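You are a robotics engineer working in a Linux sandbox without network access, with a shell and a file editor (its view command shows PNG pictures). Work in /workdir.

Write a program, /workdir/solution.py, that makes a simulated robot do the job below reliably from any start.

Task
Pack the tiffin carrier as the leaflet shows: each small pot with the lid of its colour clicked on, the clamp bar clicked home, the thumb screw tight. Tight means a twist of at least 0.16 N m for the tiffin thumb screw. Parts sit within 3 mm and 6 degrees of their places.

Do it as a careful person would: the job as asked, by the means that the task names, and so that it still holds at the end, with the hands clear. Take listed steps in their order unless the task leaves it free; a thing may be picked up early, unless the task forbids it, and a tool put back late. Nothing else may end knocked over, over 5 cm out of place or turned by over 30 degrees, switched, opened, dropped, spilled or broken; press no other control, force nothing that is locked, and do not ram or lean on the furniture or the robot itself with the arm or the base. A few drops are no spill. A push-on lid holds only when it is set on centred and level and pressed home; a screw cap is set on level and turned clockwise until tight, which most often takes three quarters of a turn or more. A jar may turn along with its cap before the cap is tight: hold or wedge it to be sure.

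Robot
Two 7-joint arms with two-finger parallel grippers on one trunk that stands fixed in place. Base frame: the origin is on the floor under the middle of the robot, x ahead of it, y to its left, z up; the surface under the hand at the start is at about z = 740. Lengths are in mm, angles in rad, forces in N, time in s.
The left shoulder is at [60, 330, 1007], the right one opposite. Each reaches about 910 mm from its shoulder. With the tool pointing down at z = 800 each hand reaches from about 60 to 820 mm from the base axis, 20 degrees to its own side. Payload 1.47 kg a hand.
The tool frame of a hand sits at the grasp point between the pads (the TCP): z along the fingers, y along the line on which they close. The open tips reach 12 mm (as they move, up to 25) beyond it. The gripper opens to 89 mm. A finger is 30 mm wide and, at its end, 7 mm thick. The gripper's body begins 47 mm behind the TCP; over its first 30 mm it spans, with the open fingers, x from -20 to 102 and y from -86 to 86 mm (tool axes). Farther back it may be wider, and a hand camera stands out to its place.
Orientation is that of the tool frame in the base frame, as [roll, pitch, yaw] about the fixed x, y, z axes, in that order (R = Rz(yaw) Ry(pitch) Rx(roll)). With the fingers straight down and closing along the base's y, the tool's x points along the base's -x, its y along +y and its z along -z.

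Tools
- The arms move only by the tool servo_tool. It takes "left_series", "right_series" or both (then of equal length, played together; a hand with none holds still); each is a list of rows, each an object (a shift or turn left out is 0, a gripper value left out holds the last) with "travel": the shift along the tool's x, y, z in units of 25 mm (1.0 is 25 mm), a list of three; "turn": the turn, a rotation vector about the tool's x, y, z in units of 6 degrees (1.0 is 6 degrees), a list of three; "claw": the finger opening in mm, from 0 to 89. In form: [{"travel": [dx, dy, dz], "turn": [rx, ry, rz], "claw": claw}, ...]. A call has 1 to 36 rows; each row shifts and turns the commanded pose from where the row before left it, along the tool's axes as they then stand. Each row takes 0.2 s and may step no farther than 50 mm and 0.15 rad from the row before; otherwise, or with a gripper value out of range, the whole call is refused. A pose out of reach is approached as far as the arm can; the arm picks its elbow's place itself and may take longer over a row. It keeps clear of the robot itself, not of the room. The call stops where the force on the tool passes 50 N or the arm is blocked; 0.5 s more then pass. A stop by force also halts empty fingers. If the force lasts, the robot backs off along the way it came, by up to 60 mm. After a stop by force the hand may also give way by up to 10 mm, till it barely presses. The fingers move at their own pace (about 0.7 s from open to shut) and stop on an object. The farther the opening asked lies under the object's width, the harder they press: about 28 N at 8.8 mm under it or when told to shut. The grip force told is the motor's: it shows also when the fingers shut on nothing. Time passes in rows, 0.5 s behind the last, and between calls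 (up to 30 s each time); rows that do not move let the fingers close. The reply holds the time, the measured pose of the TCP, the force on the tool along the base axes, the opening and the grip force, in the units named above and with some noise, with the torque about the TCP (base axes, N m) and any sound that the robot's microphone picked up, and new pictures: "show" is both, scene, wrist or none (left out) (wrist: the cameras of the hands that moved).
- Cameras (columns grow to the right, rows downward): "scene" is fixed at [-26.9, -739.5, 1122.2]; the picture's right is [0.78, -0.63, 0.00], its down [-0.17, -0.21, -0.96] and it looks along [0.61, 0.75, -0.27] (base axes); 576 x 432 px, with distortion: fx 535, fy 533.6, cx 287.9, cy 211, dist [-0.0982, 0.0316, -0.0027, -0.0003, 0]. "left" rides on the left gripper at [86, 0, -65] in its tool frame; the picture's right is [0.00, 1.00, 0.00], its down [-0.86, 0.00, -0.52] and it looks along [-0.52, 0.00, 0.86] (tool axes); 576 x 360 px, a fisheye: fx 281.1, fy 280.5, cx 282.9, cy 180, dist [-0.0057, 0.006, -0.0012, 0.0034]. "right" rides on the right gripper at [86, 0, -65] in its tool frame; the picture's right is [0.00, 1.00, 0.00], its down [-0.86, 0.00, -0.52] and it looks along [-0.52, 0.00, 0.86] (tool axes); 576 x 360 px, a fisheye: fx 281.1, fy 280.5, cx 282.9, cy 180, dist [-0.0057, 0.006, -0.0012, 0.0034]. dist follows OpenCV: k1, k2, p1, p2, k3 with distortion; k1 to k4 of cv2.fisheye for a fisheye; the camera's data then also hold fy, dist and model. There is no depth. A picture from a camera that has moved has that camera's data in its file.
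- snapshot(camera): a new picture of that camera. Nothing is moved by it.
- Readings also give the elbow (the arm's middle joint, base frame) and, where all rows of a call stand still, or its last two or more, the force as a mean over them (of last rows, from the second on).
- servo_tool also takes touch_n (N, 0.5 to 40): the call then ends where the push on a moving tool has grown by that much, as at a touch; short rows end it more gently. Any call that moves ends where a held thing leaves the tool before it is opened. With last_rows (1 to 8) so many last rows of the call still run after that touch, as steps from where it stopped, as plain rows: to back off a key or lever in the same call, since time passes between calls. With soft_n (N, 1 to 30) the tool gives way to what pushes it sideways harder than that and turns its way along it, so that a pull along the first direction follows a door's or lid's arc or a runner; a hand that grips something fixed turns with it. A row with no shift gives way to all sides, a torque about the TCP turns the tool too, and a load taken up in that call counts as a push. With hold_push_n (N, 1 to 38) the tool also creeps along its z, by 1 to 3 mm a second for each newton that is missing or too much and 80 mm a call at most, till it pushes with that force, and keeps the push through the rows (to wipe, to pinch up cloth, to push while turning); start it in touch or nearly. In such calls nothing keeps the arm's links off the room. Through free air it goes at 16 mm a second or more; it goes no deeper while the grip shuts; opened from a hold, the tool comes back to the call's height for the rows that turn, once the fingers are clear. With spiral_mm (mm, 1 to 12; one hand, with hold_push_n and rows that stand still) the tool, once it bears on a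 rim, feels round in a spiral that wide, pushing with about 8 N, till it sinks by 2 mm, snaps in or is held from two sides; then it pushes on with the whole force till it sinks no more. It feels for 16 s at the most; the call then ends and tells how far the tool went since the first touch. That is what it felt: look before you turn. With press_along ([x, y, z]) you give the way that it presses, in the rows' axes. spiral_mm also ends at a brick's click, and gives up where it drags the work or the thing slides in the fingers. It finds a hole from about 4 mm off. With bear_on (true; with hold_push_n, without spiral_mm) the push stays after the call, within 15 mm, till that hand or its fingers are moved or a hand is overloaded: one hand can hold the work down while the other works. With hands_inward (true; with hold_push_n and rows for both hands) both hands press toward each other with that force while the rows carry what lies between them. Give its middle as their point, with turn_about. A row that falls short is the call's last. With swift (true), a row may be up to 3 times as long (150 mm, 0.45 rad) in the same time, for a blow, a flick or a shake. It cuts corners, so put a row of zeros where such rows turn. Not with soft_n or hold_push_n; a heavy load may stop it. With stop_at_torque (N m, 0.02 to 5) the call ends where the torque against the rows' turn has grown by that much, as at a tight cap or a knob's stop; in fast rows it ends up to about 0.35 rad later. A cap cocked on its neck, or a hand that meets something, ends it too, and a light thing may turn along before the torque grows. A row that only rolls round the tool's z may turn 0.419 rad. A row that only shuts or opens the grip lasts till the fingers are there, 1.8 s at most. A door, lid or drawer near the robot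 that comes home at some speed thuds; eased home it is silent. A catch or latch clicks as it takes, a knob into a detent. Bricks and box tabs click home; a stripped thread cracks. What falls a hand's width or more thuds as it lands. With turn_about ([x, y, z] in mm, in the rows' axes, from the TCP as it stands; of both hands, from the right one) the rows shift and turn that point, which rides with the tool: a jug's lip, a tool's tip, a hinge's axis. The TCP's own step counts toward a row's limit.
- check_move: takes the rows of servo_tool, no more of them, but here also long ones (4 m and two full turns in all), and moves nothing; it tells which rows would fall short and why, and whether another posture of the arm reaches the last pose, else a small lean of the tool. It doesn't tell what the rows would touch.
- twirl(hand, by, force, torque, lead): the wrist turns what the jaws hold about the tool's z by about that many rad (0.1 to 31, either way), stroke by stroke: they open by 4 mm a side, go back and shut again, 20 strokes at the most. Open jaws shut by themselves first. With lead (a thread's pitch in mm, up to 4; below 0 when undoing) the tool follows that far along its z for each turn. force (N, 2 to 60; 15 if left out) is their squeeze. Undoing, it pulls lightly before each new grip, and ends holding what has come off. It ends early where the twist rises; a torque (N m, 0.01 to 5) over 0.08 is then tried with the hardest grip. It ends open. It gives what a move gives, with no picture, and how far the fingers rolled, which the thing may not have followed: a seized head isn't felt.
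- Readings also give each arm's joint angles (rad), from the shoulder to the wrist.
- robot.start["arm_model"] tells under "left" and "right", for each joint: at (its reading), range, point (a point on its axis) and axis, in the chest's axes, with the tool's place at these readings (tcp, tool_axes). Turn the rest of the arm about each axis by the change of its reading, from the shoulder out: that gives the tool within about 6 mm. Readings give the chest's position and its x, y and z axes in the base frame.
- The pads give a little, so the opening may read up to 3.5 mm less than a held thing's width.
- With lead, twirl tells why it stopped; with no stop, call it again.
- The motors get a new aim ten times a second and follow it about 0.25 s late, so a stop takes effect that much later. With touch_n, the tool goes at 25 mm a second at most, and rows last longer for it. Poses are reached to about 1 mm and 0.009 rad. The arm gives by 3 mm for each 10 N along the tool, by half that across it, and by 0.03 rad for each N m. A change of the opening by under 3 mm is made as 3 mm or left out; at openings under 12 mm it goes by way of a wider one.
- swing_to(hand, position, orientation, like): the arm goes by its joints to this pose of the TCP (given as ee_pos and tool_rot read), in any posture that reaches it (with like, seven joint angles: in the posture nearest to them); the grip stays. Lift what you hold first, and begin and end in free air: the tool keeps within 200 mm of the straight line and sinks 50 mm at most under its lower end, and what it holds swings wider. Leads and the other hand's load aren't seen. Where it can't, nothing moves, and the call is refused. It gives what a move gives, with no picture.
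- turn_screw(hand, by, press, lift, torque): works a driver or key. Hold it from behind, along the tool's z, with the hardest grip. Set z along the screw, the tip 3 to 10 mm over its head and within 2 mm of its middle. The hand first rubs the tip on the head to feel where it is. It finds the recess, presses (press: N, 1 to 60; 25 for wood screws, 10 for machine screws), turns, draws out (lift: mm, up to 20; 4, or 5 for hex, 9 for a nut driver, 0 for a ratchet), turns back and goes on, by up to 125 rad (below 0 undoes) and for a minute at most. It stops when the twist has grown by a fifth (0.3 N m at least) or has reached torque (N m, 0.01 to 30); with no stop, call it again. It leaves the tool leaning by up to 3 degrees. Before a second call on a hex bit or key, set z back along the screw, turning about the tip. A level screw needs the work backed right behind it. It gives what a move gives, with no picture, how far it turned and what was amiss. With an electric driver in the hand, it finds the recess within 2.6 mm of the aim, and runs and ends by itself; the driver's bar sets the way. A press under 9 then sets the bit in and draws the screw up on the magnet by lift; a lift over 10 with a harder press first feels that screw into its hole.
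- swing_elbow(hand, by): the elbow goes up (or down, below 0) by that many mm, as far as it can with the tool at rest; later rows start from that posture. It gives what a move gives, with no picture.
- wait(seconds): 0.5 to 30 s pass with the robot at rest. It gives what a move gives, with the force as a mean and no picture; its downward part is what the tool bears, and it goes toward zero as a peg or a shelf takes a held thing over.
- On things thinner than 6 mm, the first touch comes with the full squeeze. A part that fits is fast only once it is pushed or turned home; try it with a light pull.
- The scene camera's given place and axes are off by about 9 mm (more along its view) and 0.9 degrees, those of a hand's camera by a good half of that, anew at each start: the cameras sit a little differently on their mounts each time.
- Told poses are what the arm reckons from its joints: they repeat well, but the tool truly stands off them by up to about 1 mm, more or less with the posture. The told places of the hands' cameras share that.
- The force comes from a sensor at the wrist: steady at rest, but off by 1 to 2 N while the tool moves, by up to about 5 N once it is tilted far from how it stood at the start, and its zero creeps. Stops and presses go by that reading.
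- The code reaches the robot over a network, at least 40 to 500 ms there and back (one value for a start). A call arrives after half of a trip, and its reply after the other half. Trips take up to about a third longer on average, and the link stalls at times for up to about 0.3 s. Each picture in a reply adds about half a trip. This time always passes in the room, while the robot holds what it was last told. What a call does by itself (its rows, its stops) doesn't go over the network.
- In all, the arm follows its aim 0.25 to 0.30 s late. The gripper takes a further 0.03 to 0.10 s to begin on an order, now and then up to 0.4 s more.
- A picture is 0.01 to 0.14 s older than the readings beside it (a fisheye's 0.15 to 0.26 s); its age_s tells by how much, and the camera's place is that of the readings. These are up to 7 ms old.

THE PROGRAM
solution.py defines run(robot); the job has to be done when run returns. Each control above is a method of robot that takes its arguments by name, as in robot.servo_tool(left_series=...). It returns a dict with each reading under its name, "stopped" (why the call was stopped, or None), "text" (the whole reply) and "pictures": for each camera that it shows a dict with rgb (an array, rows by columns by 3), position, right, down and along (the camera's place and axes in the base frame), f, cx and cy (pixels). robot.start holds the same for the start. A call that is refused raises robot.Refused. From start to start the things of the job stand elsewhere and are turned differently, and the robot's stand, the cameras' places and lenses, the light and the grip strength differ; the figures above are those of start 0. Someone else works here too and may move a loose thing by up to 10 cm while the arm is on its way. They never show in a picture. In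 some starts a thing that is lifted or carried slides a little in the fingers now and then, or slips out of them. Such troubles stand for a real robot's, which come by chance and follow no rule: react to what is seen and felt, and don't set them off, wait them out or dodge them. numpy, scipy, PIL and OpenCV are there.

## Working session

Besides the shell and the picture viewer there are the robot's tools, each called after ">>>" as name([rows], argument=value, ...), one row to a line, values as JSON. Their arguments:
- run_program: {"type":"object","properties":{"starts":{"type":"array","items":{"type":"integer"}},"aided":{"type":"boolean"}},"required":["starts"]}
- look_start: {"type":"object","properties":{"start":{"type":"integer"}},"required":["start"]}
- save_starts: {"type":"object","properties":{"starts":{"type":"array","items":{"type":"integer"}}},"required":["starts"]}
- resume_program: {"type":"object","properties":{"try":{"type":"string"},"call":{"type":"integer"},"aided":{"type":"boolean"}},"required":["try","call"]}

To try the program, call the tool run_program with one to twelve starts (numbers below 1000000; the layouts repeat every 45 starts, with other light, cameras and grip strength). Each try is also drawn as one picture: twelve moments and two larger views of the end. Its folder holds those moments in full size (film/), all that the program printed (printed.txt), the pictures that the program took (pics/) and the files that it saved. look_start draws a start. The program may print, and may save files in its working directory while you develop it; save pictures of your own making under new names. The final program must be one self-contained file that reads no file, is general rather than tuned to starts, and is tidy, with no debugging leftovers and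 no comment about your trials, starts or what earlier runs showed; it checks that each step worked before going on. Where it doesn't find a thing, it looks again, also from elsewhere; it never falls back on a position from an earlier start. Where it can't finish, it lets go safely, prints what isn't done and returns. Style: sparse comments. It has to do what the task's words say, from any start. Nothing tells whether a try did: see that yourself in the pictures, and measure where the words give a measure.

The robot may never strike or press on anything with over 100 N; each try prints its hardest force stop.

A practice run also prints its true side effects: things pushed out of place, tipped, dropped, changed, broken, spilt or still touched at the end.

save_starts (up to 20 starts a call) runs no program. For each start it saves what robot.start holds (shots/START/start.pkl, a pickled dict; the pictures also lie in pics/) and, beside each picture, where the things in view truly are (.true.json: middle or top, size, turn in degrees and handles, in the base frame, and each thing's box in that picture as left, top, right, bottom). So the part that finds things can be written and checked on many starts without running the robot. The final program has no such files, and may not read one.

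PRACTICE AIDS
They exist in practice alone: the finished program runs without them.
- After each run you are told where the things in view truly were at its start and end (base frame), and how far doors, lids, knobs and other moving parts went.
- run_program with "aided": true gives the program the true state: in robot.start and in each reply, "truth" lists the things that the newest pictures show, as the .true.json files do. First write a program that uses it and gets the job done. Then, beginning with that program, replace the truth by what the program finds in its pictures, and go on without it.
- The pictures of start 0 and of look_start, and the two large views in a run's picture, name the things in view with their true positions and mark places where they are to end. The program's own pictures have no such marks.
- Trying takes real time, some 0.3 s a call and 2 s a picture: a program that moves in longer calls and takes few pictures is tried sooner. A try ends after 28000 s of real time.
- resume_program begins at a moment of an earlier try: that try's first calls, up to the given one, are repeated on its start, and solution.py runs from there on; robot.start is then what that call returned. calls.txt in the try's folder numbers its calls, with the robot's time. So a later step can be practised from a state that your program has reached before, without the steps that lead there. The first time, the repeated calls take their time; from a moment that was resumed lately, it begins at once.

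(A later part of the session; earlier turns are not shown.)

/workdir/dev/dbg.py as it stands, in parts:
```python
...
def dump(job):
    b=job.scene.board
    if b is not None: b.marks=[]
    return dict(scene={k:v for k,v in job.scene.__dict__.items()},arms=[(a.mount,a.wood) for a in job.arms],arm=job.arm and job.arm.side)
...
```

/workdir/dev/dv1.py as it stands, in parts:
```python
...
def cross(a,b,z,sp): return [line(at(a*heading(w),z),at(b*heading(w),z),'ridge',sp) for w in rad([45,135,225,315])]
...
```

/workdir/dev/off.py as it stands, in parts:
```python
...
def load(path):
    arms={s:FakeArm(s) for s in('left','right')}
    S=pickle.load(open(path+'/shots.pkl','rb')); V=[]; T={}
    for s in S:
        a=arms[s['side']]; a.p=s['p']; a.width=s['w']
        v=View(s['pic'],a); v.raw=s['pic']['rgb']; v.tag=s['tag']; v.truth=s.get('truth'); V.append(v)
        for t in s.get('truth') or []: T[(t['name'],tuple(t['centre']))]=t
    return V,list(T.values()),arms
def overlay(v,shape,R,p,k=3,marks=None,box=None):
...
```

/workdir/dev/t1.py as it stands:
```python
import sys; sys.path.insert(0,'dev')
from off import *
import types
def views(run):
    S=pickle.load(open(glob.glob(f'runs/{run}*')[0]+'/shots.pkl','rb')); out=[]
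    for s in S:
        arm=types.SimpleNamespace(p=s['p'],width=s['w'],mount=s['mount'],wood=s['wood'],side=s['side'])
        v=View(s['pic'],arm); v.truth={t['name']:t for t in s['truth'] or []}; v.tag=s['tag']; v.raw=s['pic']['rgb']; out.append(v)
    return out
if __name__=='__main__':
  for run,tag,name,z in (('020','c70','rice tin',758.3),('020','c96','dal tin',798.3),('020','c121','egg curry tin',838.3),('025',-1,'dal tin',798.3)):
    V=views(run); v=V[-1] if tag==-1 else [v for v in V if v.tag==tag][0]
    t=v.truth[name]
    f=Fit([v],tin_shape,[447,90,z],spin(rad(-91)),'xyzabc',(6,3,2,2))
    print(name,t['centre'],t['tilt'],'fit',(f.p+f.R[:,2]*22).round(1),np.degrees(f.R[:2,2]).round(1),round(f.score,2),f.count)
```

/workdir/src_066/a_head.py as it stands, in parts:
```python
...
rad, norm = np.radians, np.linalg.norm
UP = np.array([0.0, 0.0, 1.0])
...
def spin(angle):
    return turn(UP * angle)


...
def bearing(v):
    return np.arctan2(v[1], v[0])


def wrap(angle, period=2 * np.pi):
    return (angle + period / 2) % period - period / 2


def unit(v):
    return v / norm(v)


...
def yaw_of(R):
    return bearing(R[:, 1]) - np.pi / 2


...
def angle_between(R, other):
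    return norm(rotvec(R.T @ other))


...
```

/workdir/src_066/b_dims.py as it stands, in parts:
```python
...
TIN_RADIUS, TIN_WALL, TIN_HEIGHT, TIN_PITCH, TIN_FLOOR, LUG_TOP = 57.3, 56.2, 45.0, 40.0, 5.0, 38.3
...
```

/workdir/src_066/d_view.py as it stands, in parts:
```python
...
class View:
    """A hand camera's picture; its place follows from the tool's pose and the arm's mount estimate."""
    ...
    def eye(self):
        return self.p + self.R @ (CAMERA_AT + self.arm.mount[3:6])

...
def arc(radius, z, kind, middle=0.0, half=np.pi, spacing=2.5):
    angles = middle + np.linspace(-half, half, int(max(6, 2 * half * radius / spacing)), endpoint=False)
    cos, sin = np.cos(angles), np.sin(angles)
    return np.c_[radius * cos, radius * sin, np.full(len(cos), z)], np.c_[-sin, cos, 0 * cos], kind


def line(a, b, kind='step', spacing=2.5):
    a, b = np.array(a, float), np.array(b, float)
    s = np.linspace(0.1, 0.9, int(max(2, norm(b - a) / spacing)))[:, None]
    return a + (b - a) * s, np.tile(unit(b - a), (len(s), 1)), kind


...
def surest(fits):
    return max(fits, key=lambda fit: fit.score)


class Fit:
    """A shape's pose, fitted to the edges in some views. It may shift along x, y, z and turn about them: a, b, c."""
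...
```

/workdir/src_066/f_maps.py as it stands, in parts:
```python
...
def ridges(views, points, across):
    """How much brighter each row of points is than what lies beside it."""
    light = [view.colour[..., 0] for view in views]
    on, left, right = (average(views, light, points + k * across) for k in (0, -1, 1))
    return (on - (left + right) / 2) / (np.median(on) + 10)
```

```bash
cd /workdir && cat > dev/th0.py <<'E'
from t1 import *
# dataset of tins held in the hand
D=[]
for f in sorted(glob.glob('runs/0[4-6]*/shots.pkl')):
    S=pickle.load(open(f,'rb')); before={}
    for k,s in enumerate(S):
        for t in s['truth'] or []:
            if not t['name'].endswith(' tin'): continue
            c=s['R'].T@(np.array(t['centre'])-s['p']); y=wrap(t['yaw']-np.degrees(yaw_of(s['R'])),180)
            if abs(c[0])<25 and abs(abs(c[1])-56)<6:
                if s['w']>12 and 55<c[2]<75: before[t['name']]=y
                if s['w']<9 and c[2]<50:
                    D.append(dict(run=f.split('/')[1],k=k,s=s,name=t['name'],c=c,y=y,tilt=t['tilt'],before=before.pop(t['name'],None),t=t))
pickle.dump(D,open('dev/held.pkl','wb'))
print(len(D))
for d in D:
    if d['before'] is not None: print(d['run'],d['name'][:3],'%.1f -> %.1f'%(d['before'],d['y']),d['c'].round(1),d['tilt'],'w',d['s']['w'])
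E
timeout 550 python3 dev/th0.py > dev/th0.txt; head -1 dev/th0.txt; awk '{print $3, $5}' dev/th0.txt | python3 -c "
import sys,numpy as np
a=np.array([l.split() for l in sys.stdin][1:],float)
print(len(a)); 
h,e=np.histogram(a[:,1],np.arange(-22,22.1,1))
for x,n in zip(e,h): print(x,n)
h,e=np.histogram(a[:,1]-a[:,0],np.arange(-8,8.1,1))
print(list(zip(e,h)))
"; cat dev/off.py
```

```text
432
322
-22.0 0
-21.0 0
-20.0 1
-19.0 0
-18.0 1
-17.0 2
-16.0 3
-15.0 1
-14.0 0
-13.0 0
-12.0 0
-11.0 0
-10.0 0
-9.0 0
-8.0 0
-7.0 0
-6.0 1
-5.0 4
-4.0 8
-3.0 1
-2.0 12
-1.0 112
0.0 148
1.0 20
2.0 6
3.0 0
4.0 2
5.0 0
6.0 0
7.0 0
8.0 0
9.0 0
10.0 0
11.0 0
12.0 0
13.0 0
14.0 0
15.0 0
16.0 0
17.0 0
18.0 0
19.0 0
20.0 0
21.0 0
[(np.float64(-8.0), np.int64(0)), (np.float64(-7.0), np.int64(0)), (np.float64(-6.0), np.int64(1)), (np.float64(-5.0), np.int64(2)), (np.float64(-4.0), np.int64(9)), (np.float64(-3.0), np.int64(2)), (np.float64(-2.0), np.int64(20)), (np.float64(-1.0), np.int64(135)), (np.float64(0.0), np.int64(125)), (np.float64(1.0), np.int64(20)), (np.float64(2.0), np.int64(5)), (np.float64(3.0), np.int64(3)), (np.float64(4.0), np.int64(0)), (np.float64(5.0), np.int64(0)), (np.float64(6.0), np.int64(0)), (np.float64(7.0), np.int64(0))]
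import pickle,sys,types,glob,time
for f in sorted(glob.glob('src/*.py')):
    if f<'src/m': exec(open(f).read())
sys.path.insert(0,'dev'); from show import sheet
np.set_printoptions(precision=2,suppress=True,linewidth=200)
RUNS={int(p.split('start')[1]):p for p in glob.glob('runs/018_*')+glob.glob('runs/019_*')}
class FakeArm:
    def __init__(s,side): s.mount=np.zeros(7); s.wood=WOOD; s.side=side
def load(path):
    arms={s:FakeArm(s) for s in('left','right')}
    S=pickle.load(open(path+'/shots.pkl','rb')); V=[]; T={}
    for s in S:
        a=arms[s['side']]; a.p=s['p']; a.width=s['w']
        v=View(s['pic'],a); v.raw=s['pic']['rgb']; v.tag=s['tag']; v.truth=s.get('truth'); V.append(v)
        for t in s.get('truth') or []: T[(t['name'],tuple(t['centre']))]=t
    return V,list(T.values()),arms
def overlay(v,shape,R,p,k=3,marks=None,box=None):
    cs=shape(R.T@(v.eye-p)); uv=np.vstack([v.project(p+c[0]@R.T) for c in cs])
    im=cv2.resize(v.raw,None,fx=k,fy=k,interpolation=cv2.INTER_CUBIC)
    for u in uv: cv2.circle(im,tuple(((u+.5)*k-.5).round().astype(int).tolist()),1,(0,255,255),-1)
    if box:
        c=((uv.min(0)+uv.max(0))/2*k).astype(int); im=np.pad(im,((box,box),(box,box),(0,0))); c=np.clip(c,0,[576*k,360*k])+box
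        im=im[c[1]-box//2:c[1]+box//2,c[0]-box//2:c[0]+box//2]
    return im[::-1,::-1].copy()
```

```bash
cd /workdir && cat > dev/th1.py <<'E'
from t1 import *
D=pickle.load(open('dev/held.pkl','rb'))
ims=[]
for d in [d for d in D if d['run']=='066_start41' and d['k'] in (27,34)]+D[:2]:
    s=d['s']; v=View(s['pic'],types.SimpleNamespace(p=s['p'],width=s['w'],mount=s['mount'],wood=s['wood'],side=s['side'])); v.raw=s['pic']['rgb']
    R=spin(rad(d['t']['yaw'])); p=np.array(d['t']['centre'])-UP*22
    ims.append(overlay(v,tin_shape,R,p,k=2))
cv2.imwrite('dev/a.png',np.vstack([np.hstack(ims[:2]),np.hstack(ims[2:])])[...,::-1])
E
python3 dev/th1.py
```

```text
(no output)
```

View /workdir/dev/a.png

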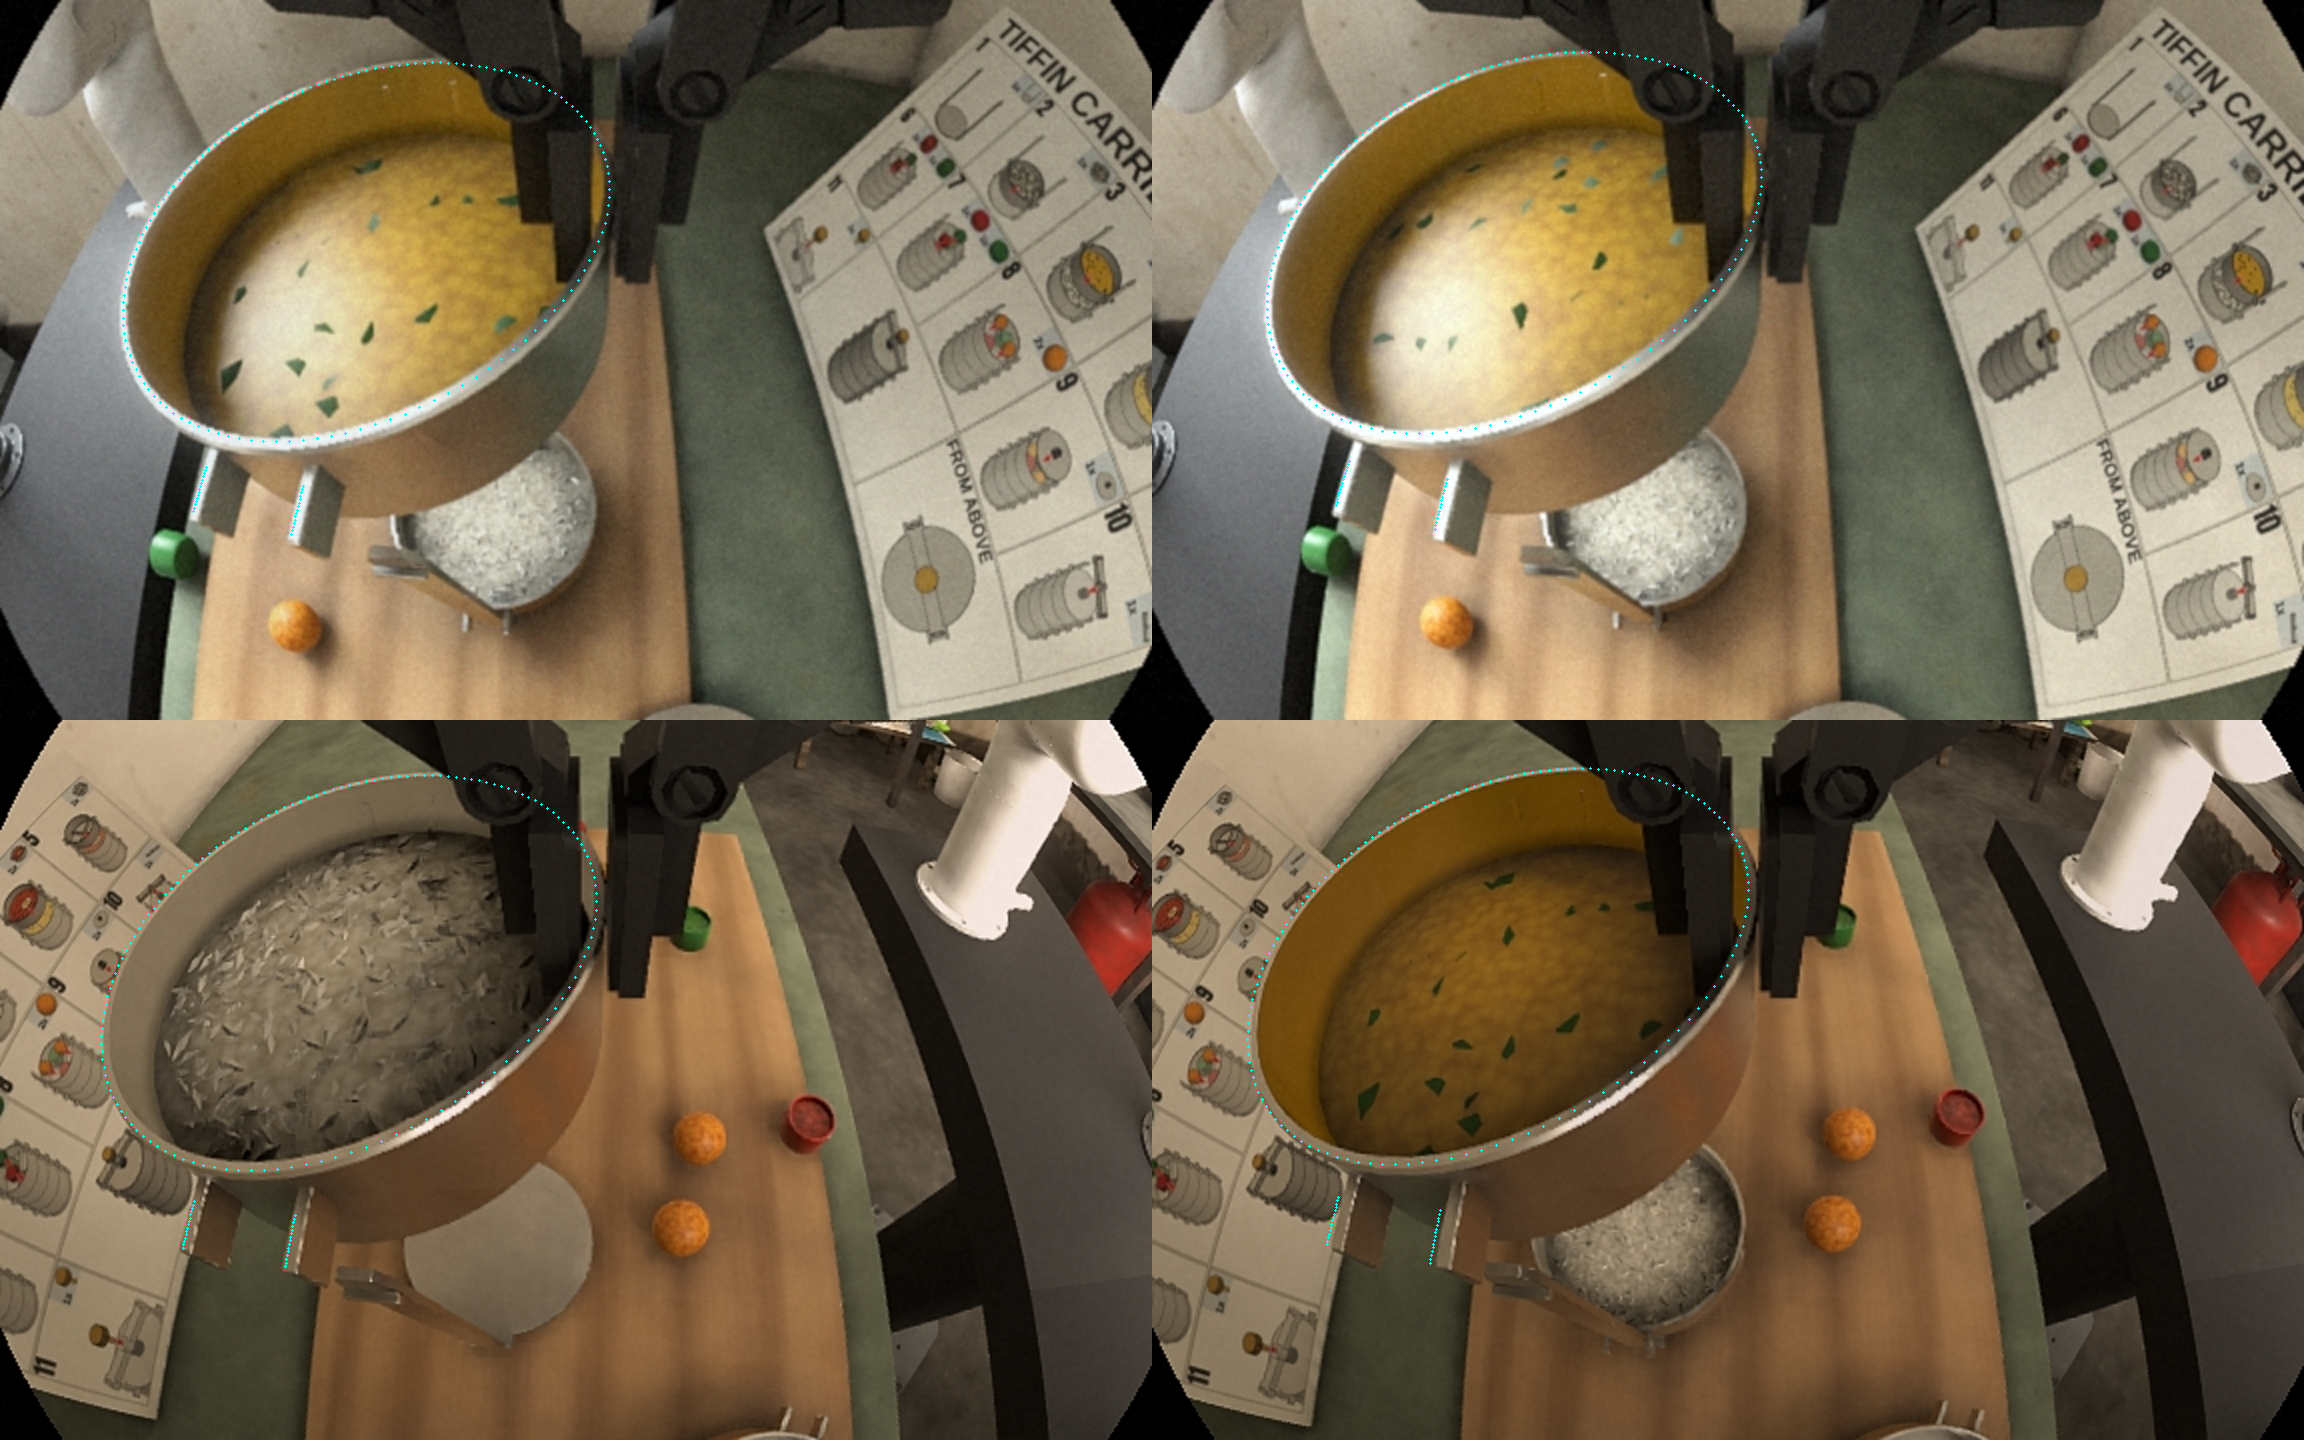

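```bash
cd /workdir && cat > dev/th2.py <<'E'
from t1 import *
D=pickle.load(open('dev/held.pkl','rb'))
rng=np.random.default_rng(0)
def old(view,p,R,pivot):
    axes=view.R
    fit = surest(Fit([view], tin_shape, p, R, 'zab', reaches, axes, pivot) for reaches in ((8, 4, 2.5, 2), (22, 12, 6, 3, 2)))
    kept = Fit([view], tin_shape, p, R, 'zabc', (5, 2.5, 2), axes)
    shift, tilt = fit.p - p, norm(fit.R[:, 2] - R[:, 2]) * 59
    close = norm(np.cross(shift, unit(p - view.eye))) < 1.6 and norm(shift) < 6 and tilt < 1.5
    return kept if norm(kept.p - p) < 1.6 and (close or kept.score > 0.8 * fit.score) else fit
def rimfit(view,p,R,pivot):
    return surest(Fit([view], tin_rim, p, R, 'zab', reaches, view.R, pivot) for reaches in ((8, 4, 2.5, 2), (22, 12, 6, 3, 2)))
def lugscan(view,p,R,pivot):
    rim=rimfit(view,p,R,pivot)
    turns = np.array([(rim.R @ spin(yaw)).T for yaw in rad(np.arange(-10, 10, 0.25))])
    lugs = np.array([(end * x, y, LUG_TOP) for end in (-1, 1) for x in range(63, 71) for y in (-10.8, 10.8)])
    best = ridges([view], rim.p + lugs @ turns, 2 * turns[:, 1:2]).argmax()
    return Fit([view],tin_shape,rim.p,turns[best].T,'zabc',(3,2),view.R,pivot)
def seeds(view,p,R,pivot):
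    rim=rimfit(view,p,R,pivot)
    return surest(Fit([view],tin_shape,rim.p,rim.R@spin(yaw),'zabc',(5,2.5,2),view.R,pivot) for yaw in rad([0,-2,2,-4,4,-6,6]))
def seeds2(view,p,R,pivot):
    rim=rimfit(view,p,R,pivot)
    fits=[Fit([view],tin_shape,rim.p,rim.R@spin(yaw),'zabc',(5,2.5,2),view.R,pivot) for yaw in rad([0,-2,2,-4,4,-6,6])]
    return max(fits,key=lambda f:f.score-0.4*angle_between(f.R,rim.R))
M=dict(old=old,lugscan=lugscan,seeds=seeds,seeds2=seeds2)
out={m:[] for m in M}
for d in D:
    s=d['s']; v=View(s['pic'],types.SimpleNamespace(p=s['p'],width=s['w'],mount=s['mount'],wood=s['wood'],side=s['side']))
    y0=d['before'] if d['before'] is not None else np.round(d['y']/15)*15
    R=spin(yaw_of(s['R'])+rad(y0)); c=s['p']+s['R']@[0,np.sign(d['c'][1])*TIN_WALL,d['c'][2]+rng.normal()*0.7]; p=c-UP*22.5
    pivot=(s['p']+s['R'][:,2]*17-p)@R[:,2]
    for m,f in M.items():
        F=f(v,p,R,pivot)
        out[m].append((wrap(np.degrees(bearing(F.R[:,0]))-d['t']['yaw'],180),np.degrees(np.arccos(F.R[2,2]))-d['tilt'],*(F.p+F.R[:,2]*22.5-d['t']['centre']),F.score))
for m in M:
    a=np.array(out[m]); print(m)
    for j,n in enumerate(['yaw','tilt','x','y','z','score']): print('  ',n,np.percentile(a[:,j],[0,1,5,50,95,99,100]).round(2))
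    print('   bad',[(d['run'],d['k'],r[:2].round(1).tolist(),d['tilt']) for d,r in zip(D,a) if abs(r[0])>1.8 or abs(r[1])>2.5])
E
timeout 550 python3 dev/th2.py
```

```text
old
   yaw [-4.73 -3.36 -1.23  0.08  3.22  5.71  8.45]
   tilt [-6.18 -3.24 -1.85  0.07  1.56  2.28  7.81]
   x [-1.25 -1.09 -0.73  0.12  1.11  2.02  3.54]
   y [-1.68 -1.45 -1.05 -0.1   1.25  2.31  3.4 ]
   z [-5.88 -4.07 -1.89 -0.48  0.77  1.35  2.42]
   score [0.29 0.37 0.44 0.66 0.86 0.9  0.96]
   bad [('043_start51', 36, [3.2, -1.6], 3), ('043_start51', 37, [2.6, -2.7], 3), ('043_start51', 38, [3.6, -1.6], 3), ('043_start51', 39, [0.4, -2.5], 3), ('043_start51', 40, [2.7, 1.7], 3), ('043_start51', 41, [3.8, 1.9], 3), ('043_start51', 42, [3.7, -1.3], 3), ('043_start51', 43, [1.3, -3.5], 5), ('043_start51', 44, [3.7, -3.7], 6), ('043_start51', 45, [2.1, -1.1], 3), ('043_start51', 46, [3.0, -3.8], 6), ('043_start51', 47, [2.0, -2.4], 5), ('043_start51', 52, [0.2, -3.1], 4), ('043_start51', 55, [1.5, -3.3], 4), ('045_start51', 43, [-4.0, 4.7], 1), ('045_start51', 44, [-4.7, -1.5], 10), ('045_start63', 30, [3.1, 0.3], 0), ('047_start20', 33, [2.8, -0.4], 1), ('047_start20', 40, [2.9, 0.7], 0), ('047_start24', 46, [-1.3, 3.7], 0), ('049_start69', 24, [5.1, -2.1], 4), ('049_start69', 25, [5.5, -2.7], 4), ('049_start69', 26, [5.7, -2.5], 3), ('049_start69', 27, [5.7, -2.0], 3), ('049_start69', 28, [6.5, 7.8], 2), ('049_start69', 29, [5.7, -0.4], 3), ('050_start90', 42, [2.3, 0.8], 2), ('050_start97', 37, [0.9, -2.7], 3), ('050_start98', 21, [-1.9, 0.2], 4), ('050_start98', 22, [-3.3, -2.4], 7), ('050_start98', 23, [-3.4, -6.2], 8), ('052_start94', 43, [-1.8, 0.4], 1), ('052_start94', 44, [-2.0, 0.1], 1), ('052_start95', 34, [4.9, -2.5], 3), ('053_start104', 40, [3.4, -0.6], 1), ('053_start104', 43, [4.3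, -0.8], 1), ('053_start104', 44, [5.1, -1.6], 2), ('053_start104', 45, [5.2, -0.9], 1), ('053_start108', 30, [-3.4, -1.4], 2), ('053_start109', 40, [-2.3, -2.9], 3), ('053_start109', 41, [0.1, -2.7], 3), ('053_start111', 27, [-2.8, 1.8], 0), ('053_start111', 39, [2.1, 0.5], 0), ('053_start111', 40, [2.2, 0.9], 0), ('053_start111', 42, [2.1, 0.8], 0), ('053_start111', 44, [3.3, 0.4], 0), ('053_start113', 34, [-1.9, 1.2], 1), ('054_start114', 34, [-2.0, -2.0], 3), ('054_start114', 41, [-2.8, -1.4], 2), ('054_start138', 21, [2.1, 1.9], 0), ('054_start138', 22, [2.3, -1.9], 3), ('054_start138', 23, [2.3, -2.5], 3), ('054_start149', 39, [2.9, 0.4], 0), ('060_start118', 39, [2.2, 1.2], 0), ('060_start118', 50, [1.8, -0.3], 1), ('060_start154', 41, [3.5, -0.1], 1), ('060_start73', 27, [0.0, 2.9], 0), ('063_start78', 27, [2.2, 0.6], 0), ('063_start78', 33, [2.4, -0.3], 1), ('063_start78', 39, [2.6, 0.6], 0), ('066_start41', 27, [7.9, 0.3], 1), ('066_start41', 28, [4.5, 1.7], 4), ('066_start41', 34, [8.5, 0.3], 1), ('066_start41', 35, [7.4, -1.2], 4), ('066_start41', 48, [3.4, 1.2], 4), ('066_start41', 68, [2.2, 0.5], 1), ('066_start41', 75, [-3.9, 0.4], 2)]
lugscan
   yaw [-9.76 -8.48 -1.04  0.1   1.64  3.31 10.42]
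   tilt [-3.04 -2.12 -1.47  0.54  2.15  2.76  4.75]
   x [-2.63 -1.22 -0.6   0.48  1.43  2.05  3.08]
   y [-2.05 -1.5  -1.16  0.05  1.36  1.91  2.33]
   z [-4.19 -3.13 -1.97 -0.79  0.54  1.23  4.85]
   score [0.39 0.43 0.5  0.66 0.82 0.89 0.93]
   bad [('043_start46', 21, [-8.8, 1.2], 1), ('043_start46', 27, [-9.2, 0.8], 1), ('043_start51', 37, [-0.3, -2.7], 3), ('043_start53', 33, [1.6, 2.8], 0), ('043_start53', 39, [1.6, 2.7], 0), ('045_start56', 33, [10.4, 0.0], 1), ('045_start63', 30, [3.1, 0.6], 0), ('047_start20', 33, [2.9, -0.2], 1), ('047_start20', 40, [3.0, 1.1], 0), ('047_start24', 46, [3.5, 2.6], 0), ('049_start24', 27, [-1.6, 2.7], 0), ('049_start24', 33, [2.7, -0.2], 1), ('049_start24', 39, [3.4, 2.4], 0), ('049_start69', 25, [0.5, -3.0], 4), ('050_start98', 21, [2.6, -0.7], 4), ('051_start98', 10, [2.4, 3.6], 1), ('052_start95', 34, [0.9, 2.5], 3), ('052_start98', 27, [1.7, 4.8], 0), ('052_start99', 21, [-4.8, 1.2], 0), ('052_start99', 27, [-8.0, 0.9], 1), ('052_start99', 33, [3.2, 0.7], 0), ('052_start99', 39, [-8.6, 2.4], 0), ('053_start107', 40, [7.7, -0.4], 1), ('053_start111', 33, [2.4, 1.0], 1), ('053_start113', 21, [-7.6, 1.7], 1), ('054_start112', 21, [1.8, 0.4], 1), ('054_start112', 35, [1.8, 0.2], 1), ('060_start154', 21, [2.0, 1.7], 1), ('062_start34', 27, [-8.2, 1.5], 1), ('063_start126', 27, [-9.8, 1.0], 0), ('063_start126', 33, [9.1, 0.7], 1), ('063_start126', 34, [-9.4, -0.5], 1), ('063_start78', 21, [-3.6, 2.8], 1), ('063_start78', 27, [2.3, 0.7], 0), ('063_start78', 33, [2.5, -0.1], 1), ('066_start41', 28, [-0.1, 2.9], 4), ('066_start41', 49, [-0.4, 2.5], 3), ('066_start41', 74, [0.4, 3.0], 0)]
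seeds
   yaw [-8.29 -2.46 -1.09  0.07  1.84  3.36  3.82]
   tilt [-3.03 -2.11 -1.45  0.54  2.19  2.83  4.69]
   x [-2.63 -1.22 -0.58  0.48  1.43  2.05  3.09]
   y [-2.04 -1.5  -1.16  0.05  1.36  1.9   2.3 ]
   z [-4.19 -3.13 -1.92 -0.8   0.55  1.28  4.81]
   score [0.42 0.46 0.51 0.67 0.83 0.89 0.93]
   bad [('043_start51', 37, [-0.3, -2.7], 3), ('043_start53', 33, [1.7, 2.9], 0), ('043_start53', 39, [1.6, 2.7], 0), ('045_start63', 24, [2.3, 2.0], 1), ('045_start63', 30, [3.1, 0.6], 0), ('047_start20', 33, [2.9, -0.2], 1), ('047_start20', 34, [3.4, -0.7], 1), ('047_start20', 40, [3.0, 1.1], 0), ('047_start24', 27, [-2.5, 1.4], 0), ('047_start24', 28, [-2.9, -0.5], 1), ('047_start24', 29, [-2.7, -1.6], 2), ('047_start24', 30, [-2.5, -0.2], 1), ('047_start24', 36, [2.9, -0.3], 1), ('047_start24', 46, [3.4, 2.5], 0), ('049_start24', 33, [2.7, -0.2], 1), ('049_start24', 39, [3.3, 2.3], 0), ('049_start69', 25, [0.5, -3.0], 4), ('050_start98', 21, [2.5, -0.9], 4), ('051_start98', 10, [2.5, 3.3], 1), ('052_start94', 30, [-0.7, 2.5], 0), ('052_start95', 34, [0.9, 2.5], 3), ('052_start98', 27, [1.7, 4.7], 0), ('052_start99', 33, [3.1, 0.7], 0), ('052_start99', 39, [-2.1, 2.3], 0), ('053_start108', 24, [-8.3, -1.2], 2), ('053_start111', 33, [2.4, 0.9], 1), ('053_start111', 40, [2.9, 0.1], 0), ('053_start111', 44, [3.6, 0.6], 0), ('053_start113', 49, [-2.3, 2.5], 0), ('054_start112', 21, [1.8, 0.4], 1), ('054_start112', 35, [1.8, 0.2], 1), ('054_start149', 27, [3.8, 0.8], 0), ('054_start149', 39, [3.1, 0.5], 0), ('059_start28', 33, [-2.1, 0.4], 1), ('059_start28', 39, [2.7, 1.5], 0), ('060_start154', 21, [1.9, 1.6], 1), ('062_start34', 39, [3.4, -0.4], 1), ('063_start126', 41, [3.1, -0.4], 1), ('063_start78', 21, [-3.6, 2.7], 1), ('066_start41', 28, [-0.1, 2.9], 4), ('066_start41',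 49, [-0.4, 2.5], 3), ('066_start41', 74, [0.4, 2.9], 0)]
seeds2
   yaw [-3.61 -2.44 -1.08  0.05  1.48  2.91  3.2 ]
   tilt [-3.03 -2.29 -1.45  0.54  2.16  2.83  4.69]
   x [-2.62 -1.22 -0.58  0.48  1.43  2.05  3.09]
   y [-2.04 -1.5  -1.16  0.05  1.36  1.9   2.3 ]
   z [-4.19 -3.13 -1.92 -0.8   0.53  1.27  4.81]
   score [0.42 0.45 0.51 0.67 0.83 0.89 0.93]
   bad [('043_start51', 37, [-0.3, -2.7], 3), ('043_start53', 33, [1.7, 2.9], 0), ('043_start53', 39, [1.6, 2.7], 0), ('045_start63', 30, [3.1, 0.6], 0), ('047_start20', 33, [2.9, -0.2], 1), ('047_start24', 27, [-2.5, 1.4], 0), ('047_start24', 28, [-2.9, -0.5], 1), ('047_start24', 29, [-2.7, -1.6], 2), ('047_start24', 30, [-2.5, -0.2], 1), ('047_start24', 36, [2.9, -0.3], 1), ('047_start24', 46, [3.2, 2.3], 0), ('049_start24', 33, [2.7, -0.2], 1), ('049_start69', 25, [0.5, -3.0], 4), ('050_start98', 21, [2.5, -0.9], 4), ('051_start98', 10, [2.5, 3.3], 1), ('052_start94', 30, [-0.7, 2.5], 0), ('052_start95', 34, [0.9, 2.5], 3), ('052_start98', 27, [1.7, 4.7], 0), ('052_start99', 33, [3.1, 0.7], 0), ('053_start109', 40, [-2.4, -2.7], 3), ('053_start111', 40, [2.9, 0.1], 0), ('054_start112', 21, [1.8, 0.4], 1), ('054_start112', 35, [1.8, 0.2], 1), ('054_start149', 39, [3.1, 0.5], 0), ('059_start28', 33, [-2.1, 0.4], 1), ('059_start28', 39, [2.7, 1.5], 0), ('060_start154', 21, [1.9, 1.6], 1), ('063_start78', 21, [-3.6, 2.7], 1), ('066_start41', 28, [-0.1, 2.9], 4), ('066_start41', 49, [-0.4, 2.5], 3), ('066_start41', 74, [0.4, 2.9], 0)]
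```

```bash
cd /workdir && cat > dev/th3.py <<'E'
from t1 import *
D=pickle.load(open('dev/held.pkl','rb'))
ims=[]
want=[('047_start20',33),('047_start24',27),('049_start24',33),('063_start78',21),('059_start28',39),('066_start41',27),('054_start149',39),('043_start46',21),('052_start99',33),('060_start154',21),('053_start111',40),('045_start63',30)]
for d in [d for d in D if (d['run'],d['k']) in want]:
    s=d['s']; v=View(s['pic'],types.SimpleNamespace(p=s['p'],width=s['w'],mount=s['mount'],wood=s['wood'],side=s['side'])); v.raw=s['pic']['rgb']
    R=spin(rad(d['t']['yaw'])); p=np.array(d['t']['centre'])-UP*22.5
    f=Fit([v],tin_rim,p,R,'zab',(8,4,2.5,2),v.R,45)
    def lug(eye):
        e=np.sign(eye[0])
        return [line([e*60,y,z],[e*72,y,z],spacing=2) for y in (-10.8,10.8) for z in (38.3,26.3)]+[line([e*72,y,26.3],[e*72,y,38.3],spacing=2) for y in (-10.8,10.8)]
    ims.append(overlay(v,lug,f.R,f.p,k=4,box=480))
cv2.imwrite('dev/a.png',np.vstack([np.hstack(ims[k:k+4]) for k in (0,4,8)])[...,::-1])
E
python3 dev/th3.py
```

```text
(no output)
```

View /workdir/dev/a.png

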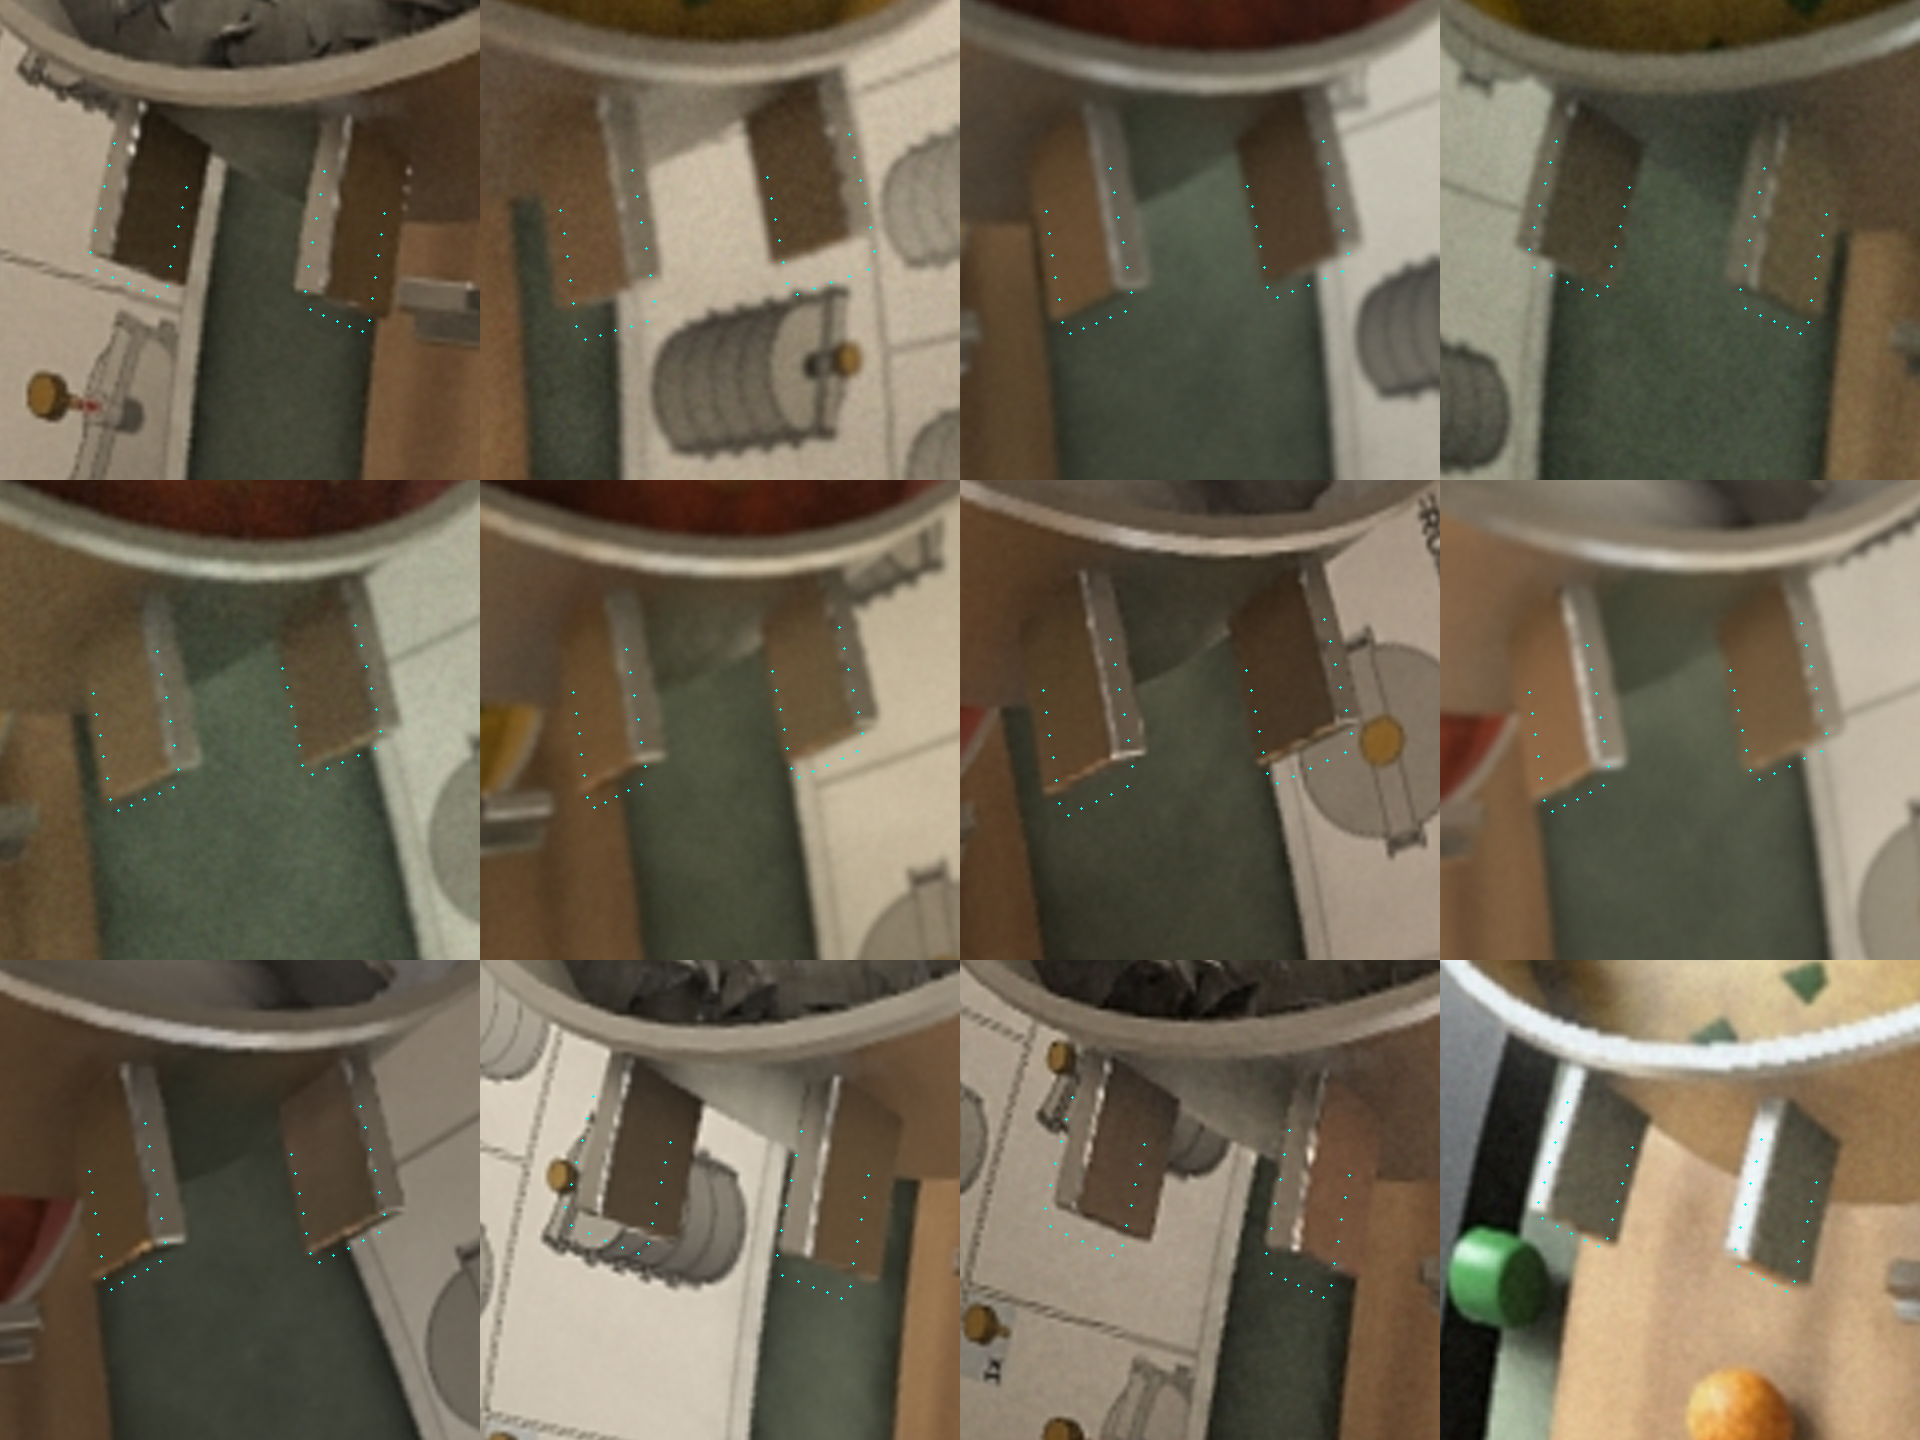

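```bash
cd /workdir && cat > dev/th4.py <<'E'
from t1 import *
D=pickle.load(open('dev/held.pkl','rb'))
V=[View(d['s']['pic'],types.SimpleNamespace(p=d['s']['p'],width=d['s']['w'],mount=d['s']['mount'],wood=d['s']['wood'],side=d['s']['side'])) for d in D]
P=dict(R=57.3,z=44.5,r=1.3,x=71,y=10.8,t=1.25,top=38.3,bot=26.3)
def bead(eye):
    points,tangents,kind=arc(P['R'],P['z'],'step',spacing=4)
    out=np.cross(tangents,eye-points); out*=P['r']/norm(out,axis=1,keepdims=True)
    return [(points+s*out,tangents,kind) for s in (-1,1)]
def lugs(eye):
    e=np.sign(eye[0]); cs=[]
    for y in (-P['y'],P['y']):
        near=y+P['t']*np.sign(eye[1]-y)
        cs+=[line([e*59,yy,z],[e*P['x'],yy,z],spacing=1) for yy,z in ((y-P['t'],P['top']),(y+P['t'],P['top']),(near,P['bot']))]
        cs+=[line([e*P['x'],near,P['top']],[e*P['x'],near,P['bot']],spacing=2)]
    return cs
def shape(eye): return bead(eye)+lugs(eye)
if __name__=='__main__':
  for it in range(3):
    res=[]
    for d,v in list(zip(D,V))[it::6]:
        if d['tilt']>1: continue
        R=spin(rad(d['t']['yaw'])); p=np.array(d['t']['centre'])-UP*22.5
        f=Fit([v],shape,p,R,'zab',(6,3,2,2),v.R,45); res.append((f.score,v,f))
    def sc(): return np.mean([Fit([v],shape,f.p,f.R,'zabc',(2,2),v.R,45).score for _,v,f in res])
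    base=sc(); print('base',base)
    for k in P:
        for s in (-0.3,0.3):
            while True:
                P[k]+=s*(0.5 if k in 'rt' else 1); n=sc()
                if n>base+0.001: base=n
                else: P[k]-=s*(0.5 if k in 'rt' else 1); break
    print(base,{k:round(x,2) for k,x in P.items()},flush=True)
E
timeout 550 python3 dev/th4.py
```

```text
base 0.6399376843395996
0.6958558935629945 {'R': 57.3, 'z': 44.5, 'r': 1.3, 'x': 71.3, 'y': 10.8, 't': 1.4, 'top': 38.0, 'bot': 26.6}
base 0.7121234357716338
0.7165885480377573 {'R': 57.3, 'z': 44.2, 'r': 1.3, 'x': 71.3, 'y': 10.8, 't': 1.4, 'top': 38.0, 'bot': 26.6}
base 0.685408336030902
0.6906091025606438 {'R': 57.0, 'z': 43.9, 'r': 1.3, 'x': 71.3, 'y': 10.8, 't': 1.4, 'top': 38.0, 'bot': 26.6}
```

```bash
cd /workdir && cat > dev/th5.py <<'E'
from th4 import *
P.update(R=57.2,z=44.2,r=1.3,x=71.3,t=1.4,top=38,bot=26.6)
rng=np.random.default_rng(0)
def rimfit(view,p,R,pivot):
    return surest(Fit([view], tin_rim, p, R, 'zab', reaches, view.R, pivot) for reaches in ((8, 4, 2.5, 2), (22, 12, 6, 3, 2)))
def a(view,p,R,pivot):
    rim=rimfit(view,p,R,pivot)
    return surest(Fit([view],shape,rim.p,rim.R@spin(yaw),'zabc',(4,2.5,2),view.R,pivot) for yaw in rad([0,-2,2,-4,4,-6,6]))
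def b(view,p,R,pivot):
    rim=rimfit(view,p,R,pivot)
    return surest(Fit([view],shape,rim.p,rim.R@spin(yaw),'xzabc',(4,2.5,2),view.R,pivot) for yaw in rad([0,-2,2,-4,4,-6,6]))
def c(view,p,R,pivot):
    return surest(Fit([view],shape,p,R@spin(yaw),'zabc',reaches,view.R,pivot) for yaw in rad([0,-2,2,-4,4,-6,6]) for reaches in ((8, 4, 2.5, 2), (22, 12, 6, 3, 2)))
M=dict(a=a,b=b,c=c)
out={m:[] for m in M}
for d,v in zip(D,V):
    s=d['s']
    y0=d['before'] if d['before'] is not None else np.round(d['y']/15)*15
    R=spin(yaw_of(s['R'])+rad(y0)); c=s['p']+s['R']@[0,np.sign(d['c'][1])*TIN_WALL,d['c'][2]+rng.normal()*0.7]; p=c-UP*22.5
    pivot=(s['p']+s['R'][:,2]*17-p)@R[:,2]
    for m,f in M.items():
        F=f(v,p,R,pivot)
        out[m].append((wrap(np.degrees(bearing(F.R[:,0]))-d['t']['yaw'],180),np.degrees(np.arccos(F.R[2,2]))-d['tilt'],*(F.p+F.R[:,2]*22.5-d['t']['centre']),F.score))
for m in M:
    a=np.array(out[m]); print(m)
    for j,n in enumerate(['yaw','tilt','x','y','z','score']): print('  ',n,np.percentile(a[:,j],[0,1,5,50,95,99,100]).round(2))
    print('   bad',[(d['run'],d['k'],r[:2].round(1).tolist(),d['tilt']) for d,r in zip(D,a) if abs(r[0])>1.8 or abs(r[1])>2.5])
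E
timeout 570 python3 dev/th5.py
```

```text
a
   yaw [-1.77 -1.52 -1.25  0.14  1.15  1.4   1.53]
   tilt [-2.68 -2.44 -1.12 -0.01  1.49  2.1   2.81]
   x [-2.39 -1.02 -0.62  0.36  1.23  1.85  2.57]
   y [-1.8  -1.54 -1.15 -0.07  1.31  2.02  2.51]
   z [-2.55 -1.88 -0.99  0.66  1.7   2.34  5.5 ]
   score [0.41 0.49 0.54 0.75 0.84 0.87 0.88]
   bad [('043_start51', 39, [0.9, -2.7], 3), ('043_start51', 40, [0.7, -2.7], 3), ('049_start69', 25, [1.2, -2.6], 4), ('049_start69', 26, [1.5, -2.6], 3), ('052_start98', 27, [1.4, 2.8], 0), ('066_start41', 74, [0.8, 2.8], 0)]
b
   yaw [-1.41 -1.34 -1.12  0.24  1.18  1.43  2.33]
   tilt [-1.71 -1.54 -0.89 -0.09  1.3   1.88  2.78]
   x [-1.76 -0.97 -0.57  0.34  1.12  1.56  2.01]
   y [-1.95 -1.45 -0.78  0.05  0.9   1.35  2.18]
   z [-1.66 -1.44 -0.63  0.76  1.74  2.25  3.79]
   score [0.41 0.54 0.66 0.78 0.85 0.87 0.89]
   bad [('059_start28', 39, [0.7, 2.8], 0), ('066_start41', 35, [2.3, 1.1], 4), ('066_start41', 74, [0.0, 2.5], 0)]
c
   yaw [-1.77 -1.68 -1.38  0.02  1.16  1.46  2.39]
   tilt [-2.78 -2.52 -1.18  0.07  1.44  1.88  2.54]
   x [-2.43 -0.95 -0.55  0.37  1.23  1.85  2.6 ]
   y [-1.71 -1.53 -1.18 -0.08  1.27  1.96  2.4 ]
   z [-2.52 -1.83 -0.55  1.01  2.11  2.68  5.56]
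   score [0.47 0.54 0.6  0.77 0.85 0.87 0.88]
   bad [('043_start51', 38, [1.2, -2.8], 3), ('043_start51', 39, [1.0, -2.7], 3), ('043_start51', 40, [0.7, -2.7], 3), ('043_start51', 47, [1.1, 2.5], 5), ('049_start69', 25, [1.3, -2.7], 4), ('049_start69', 26, [1.5, -2.5], 3), ('049_start69', 29, [1.4, -2.5], 3), ('052_start98', 27, [1.4, 2.5], 0), ('066_start41', 28, [2.4, -0.3], 4), ('066_start41', 49, [2.1, -0.6], 3)]
```

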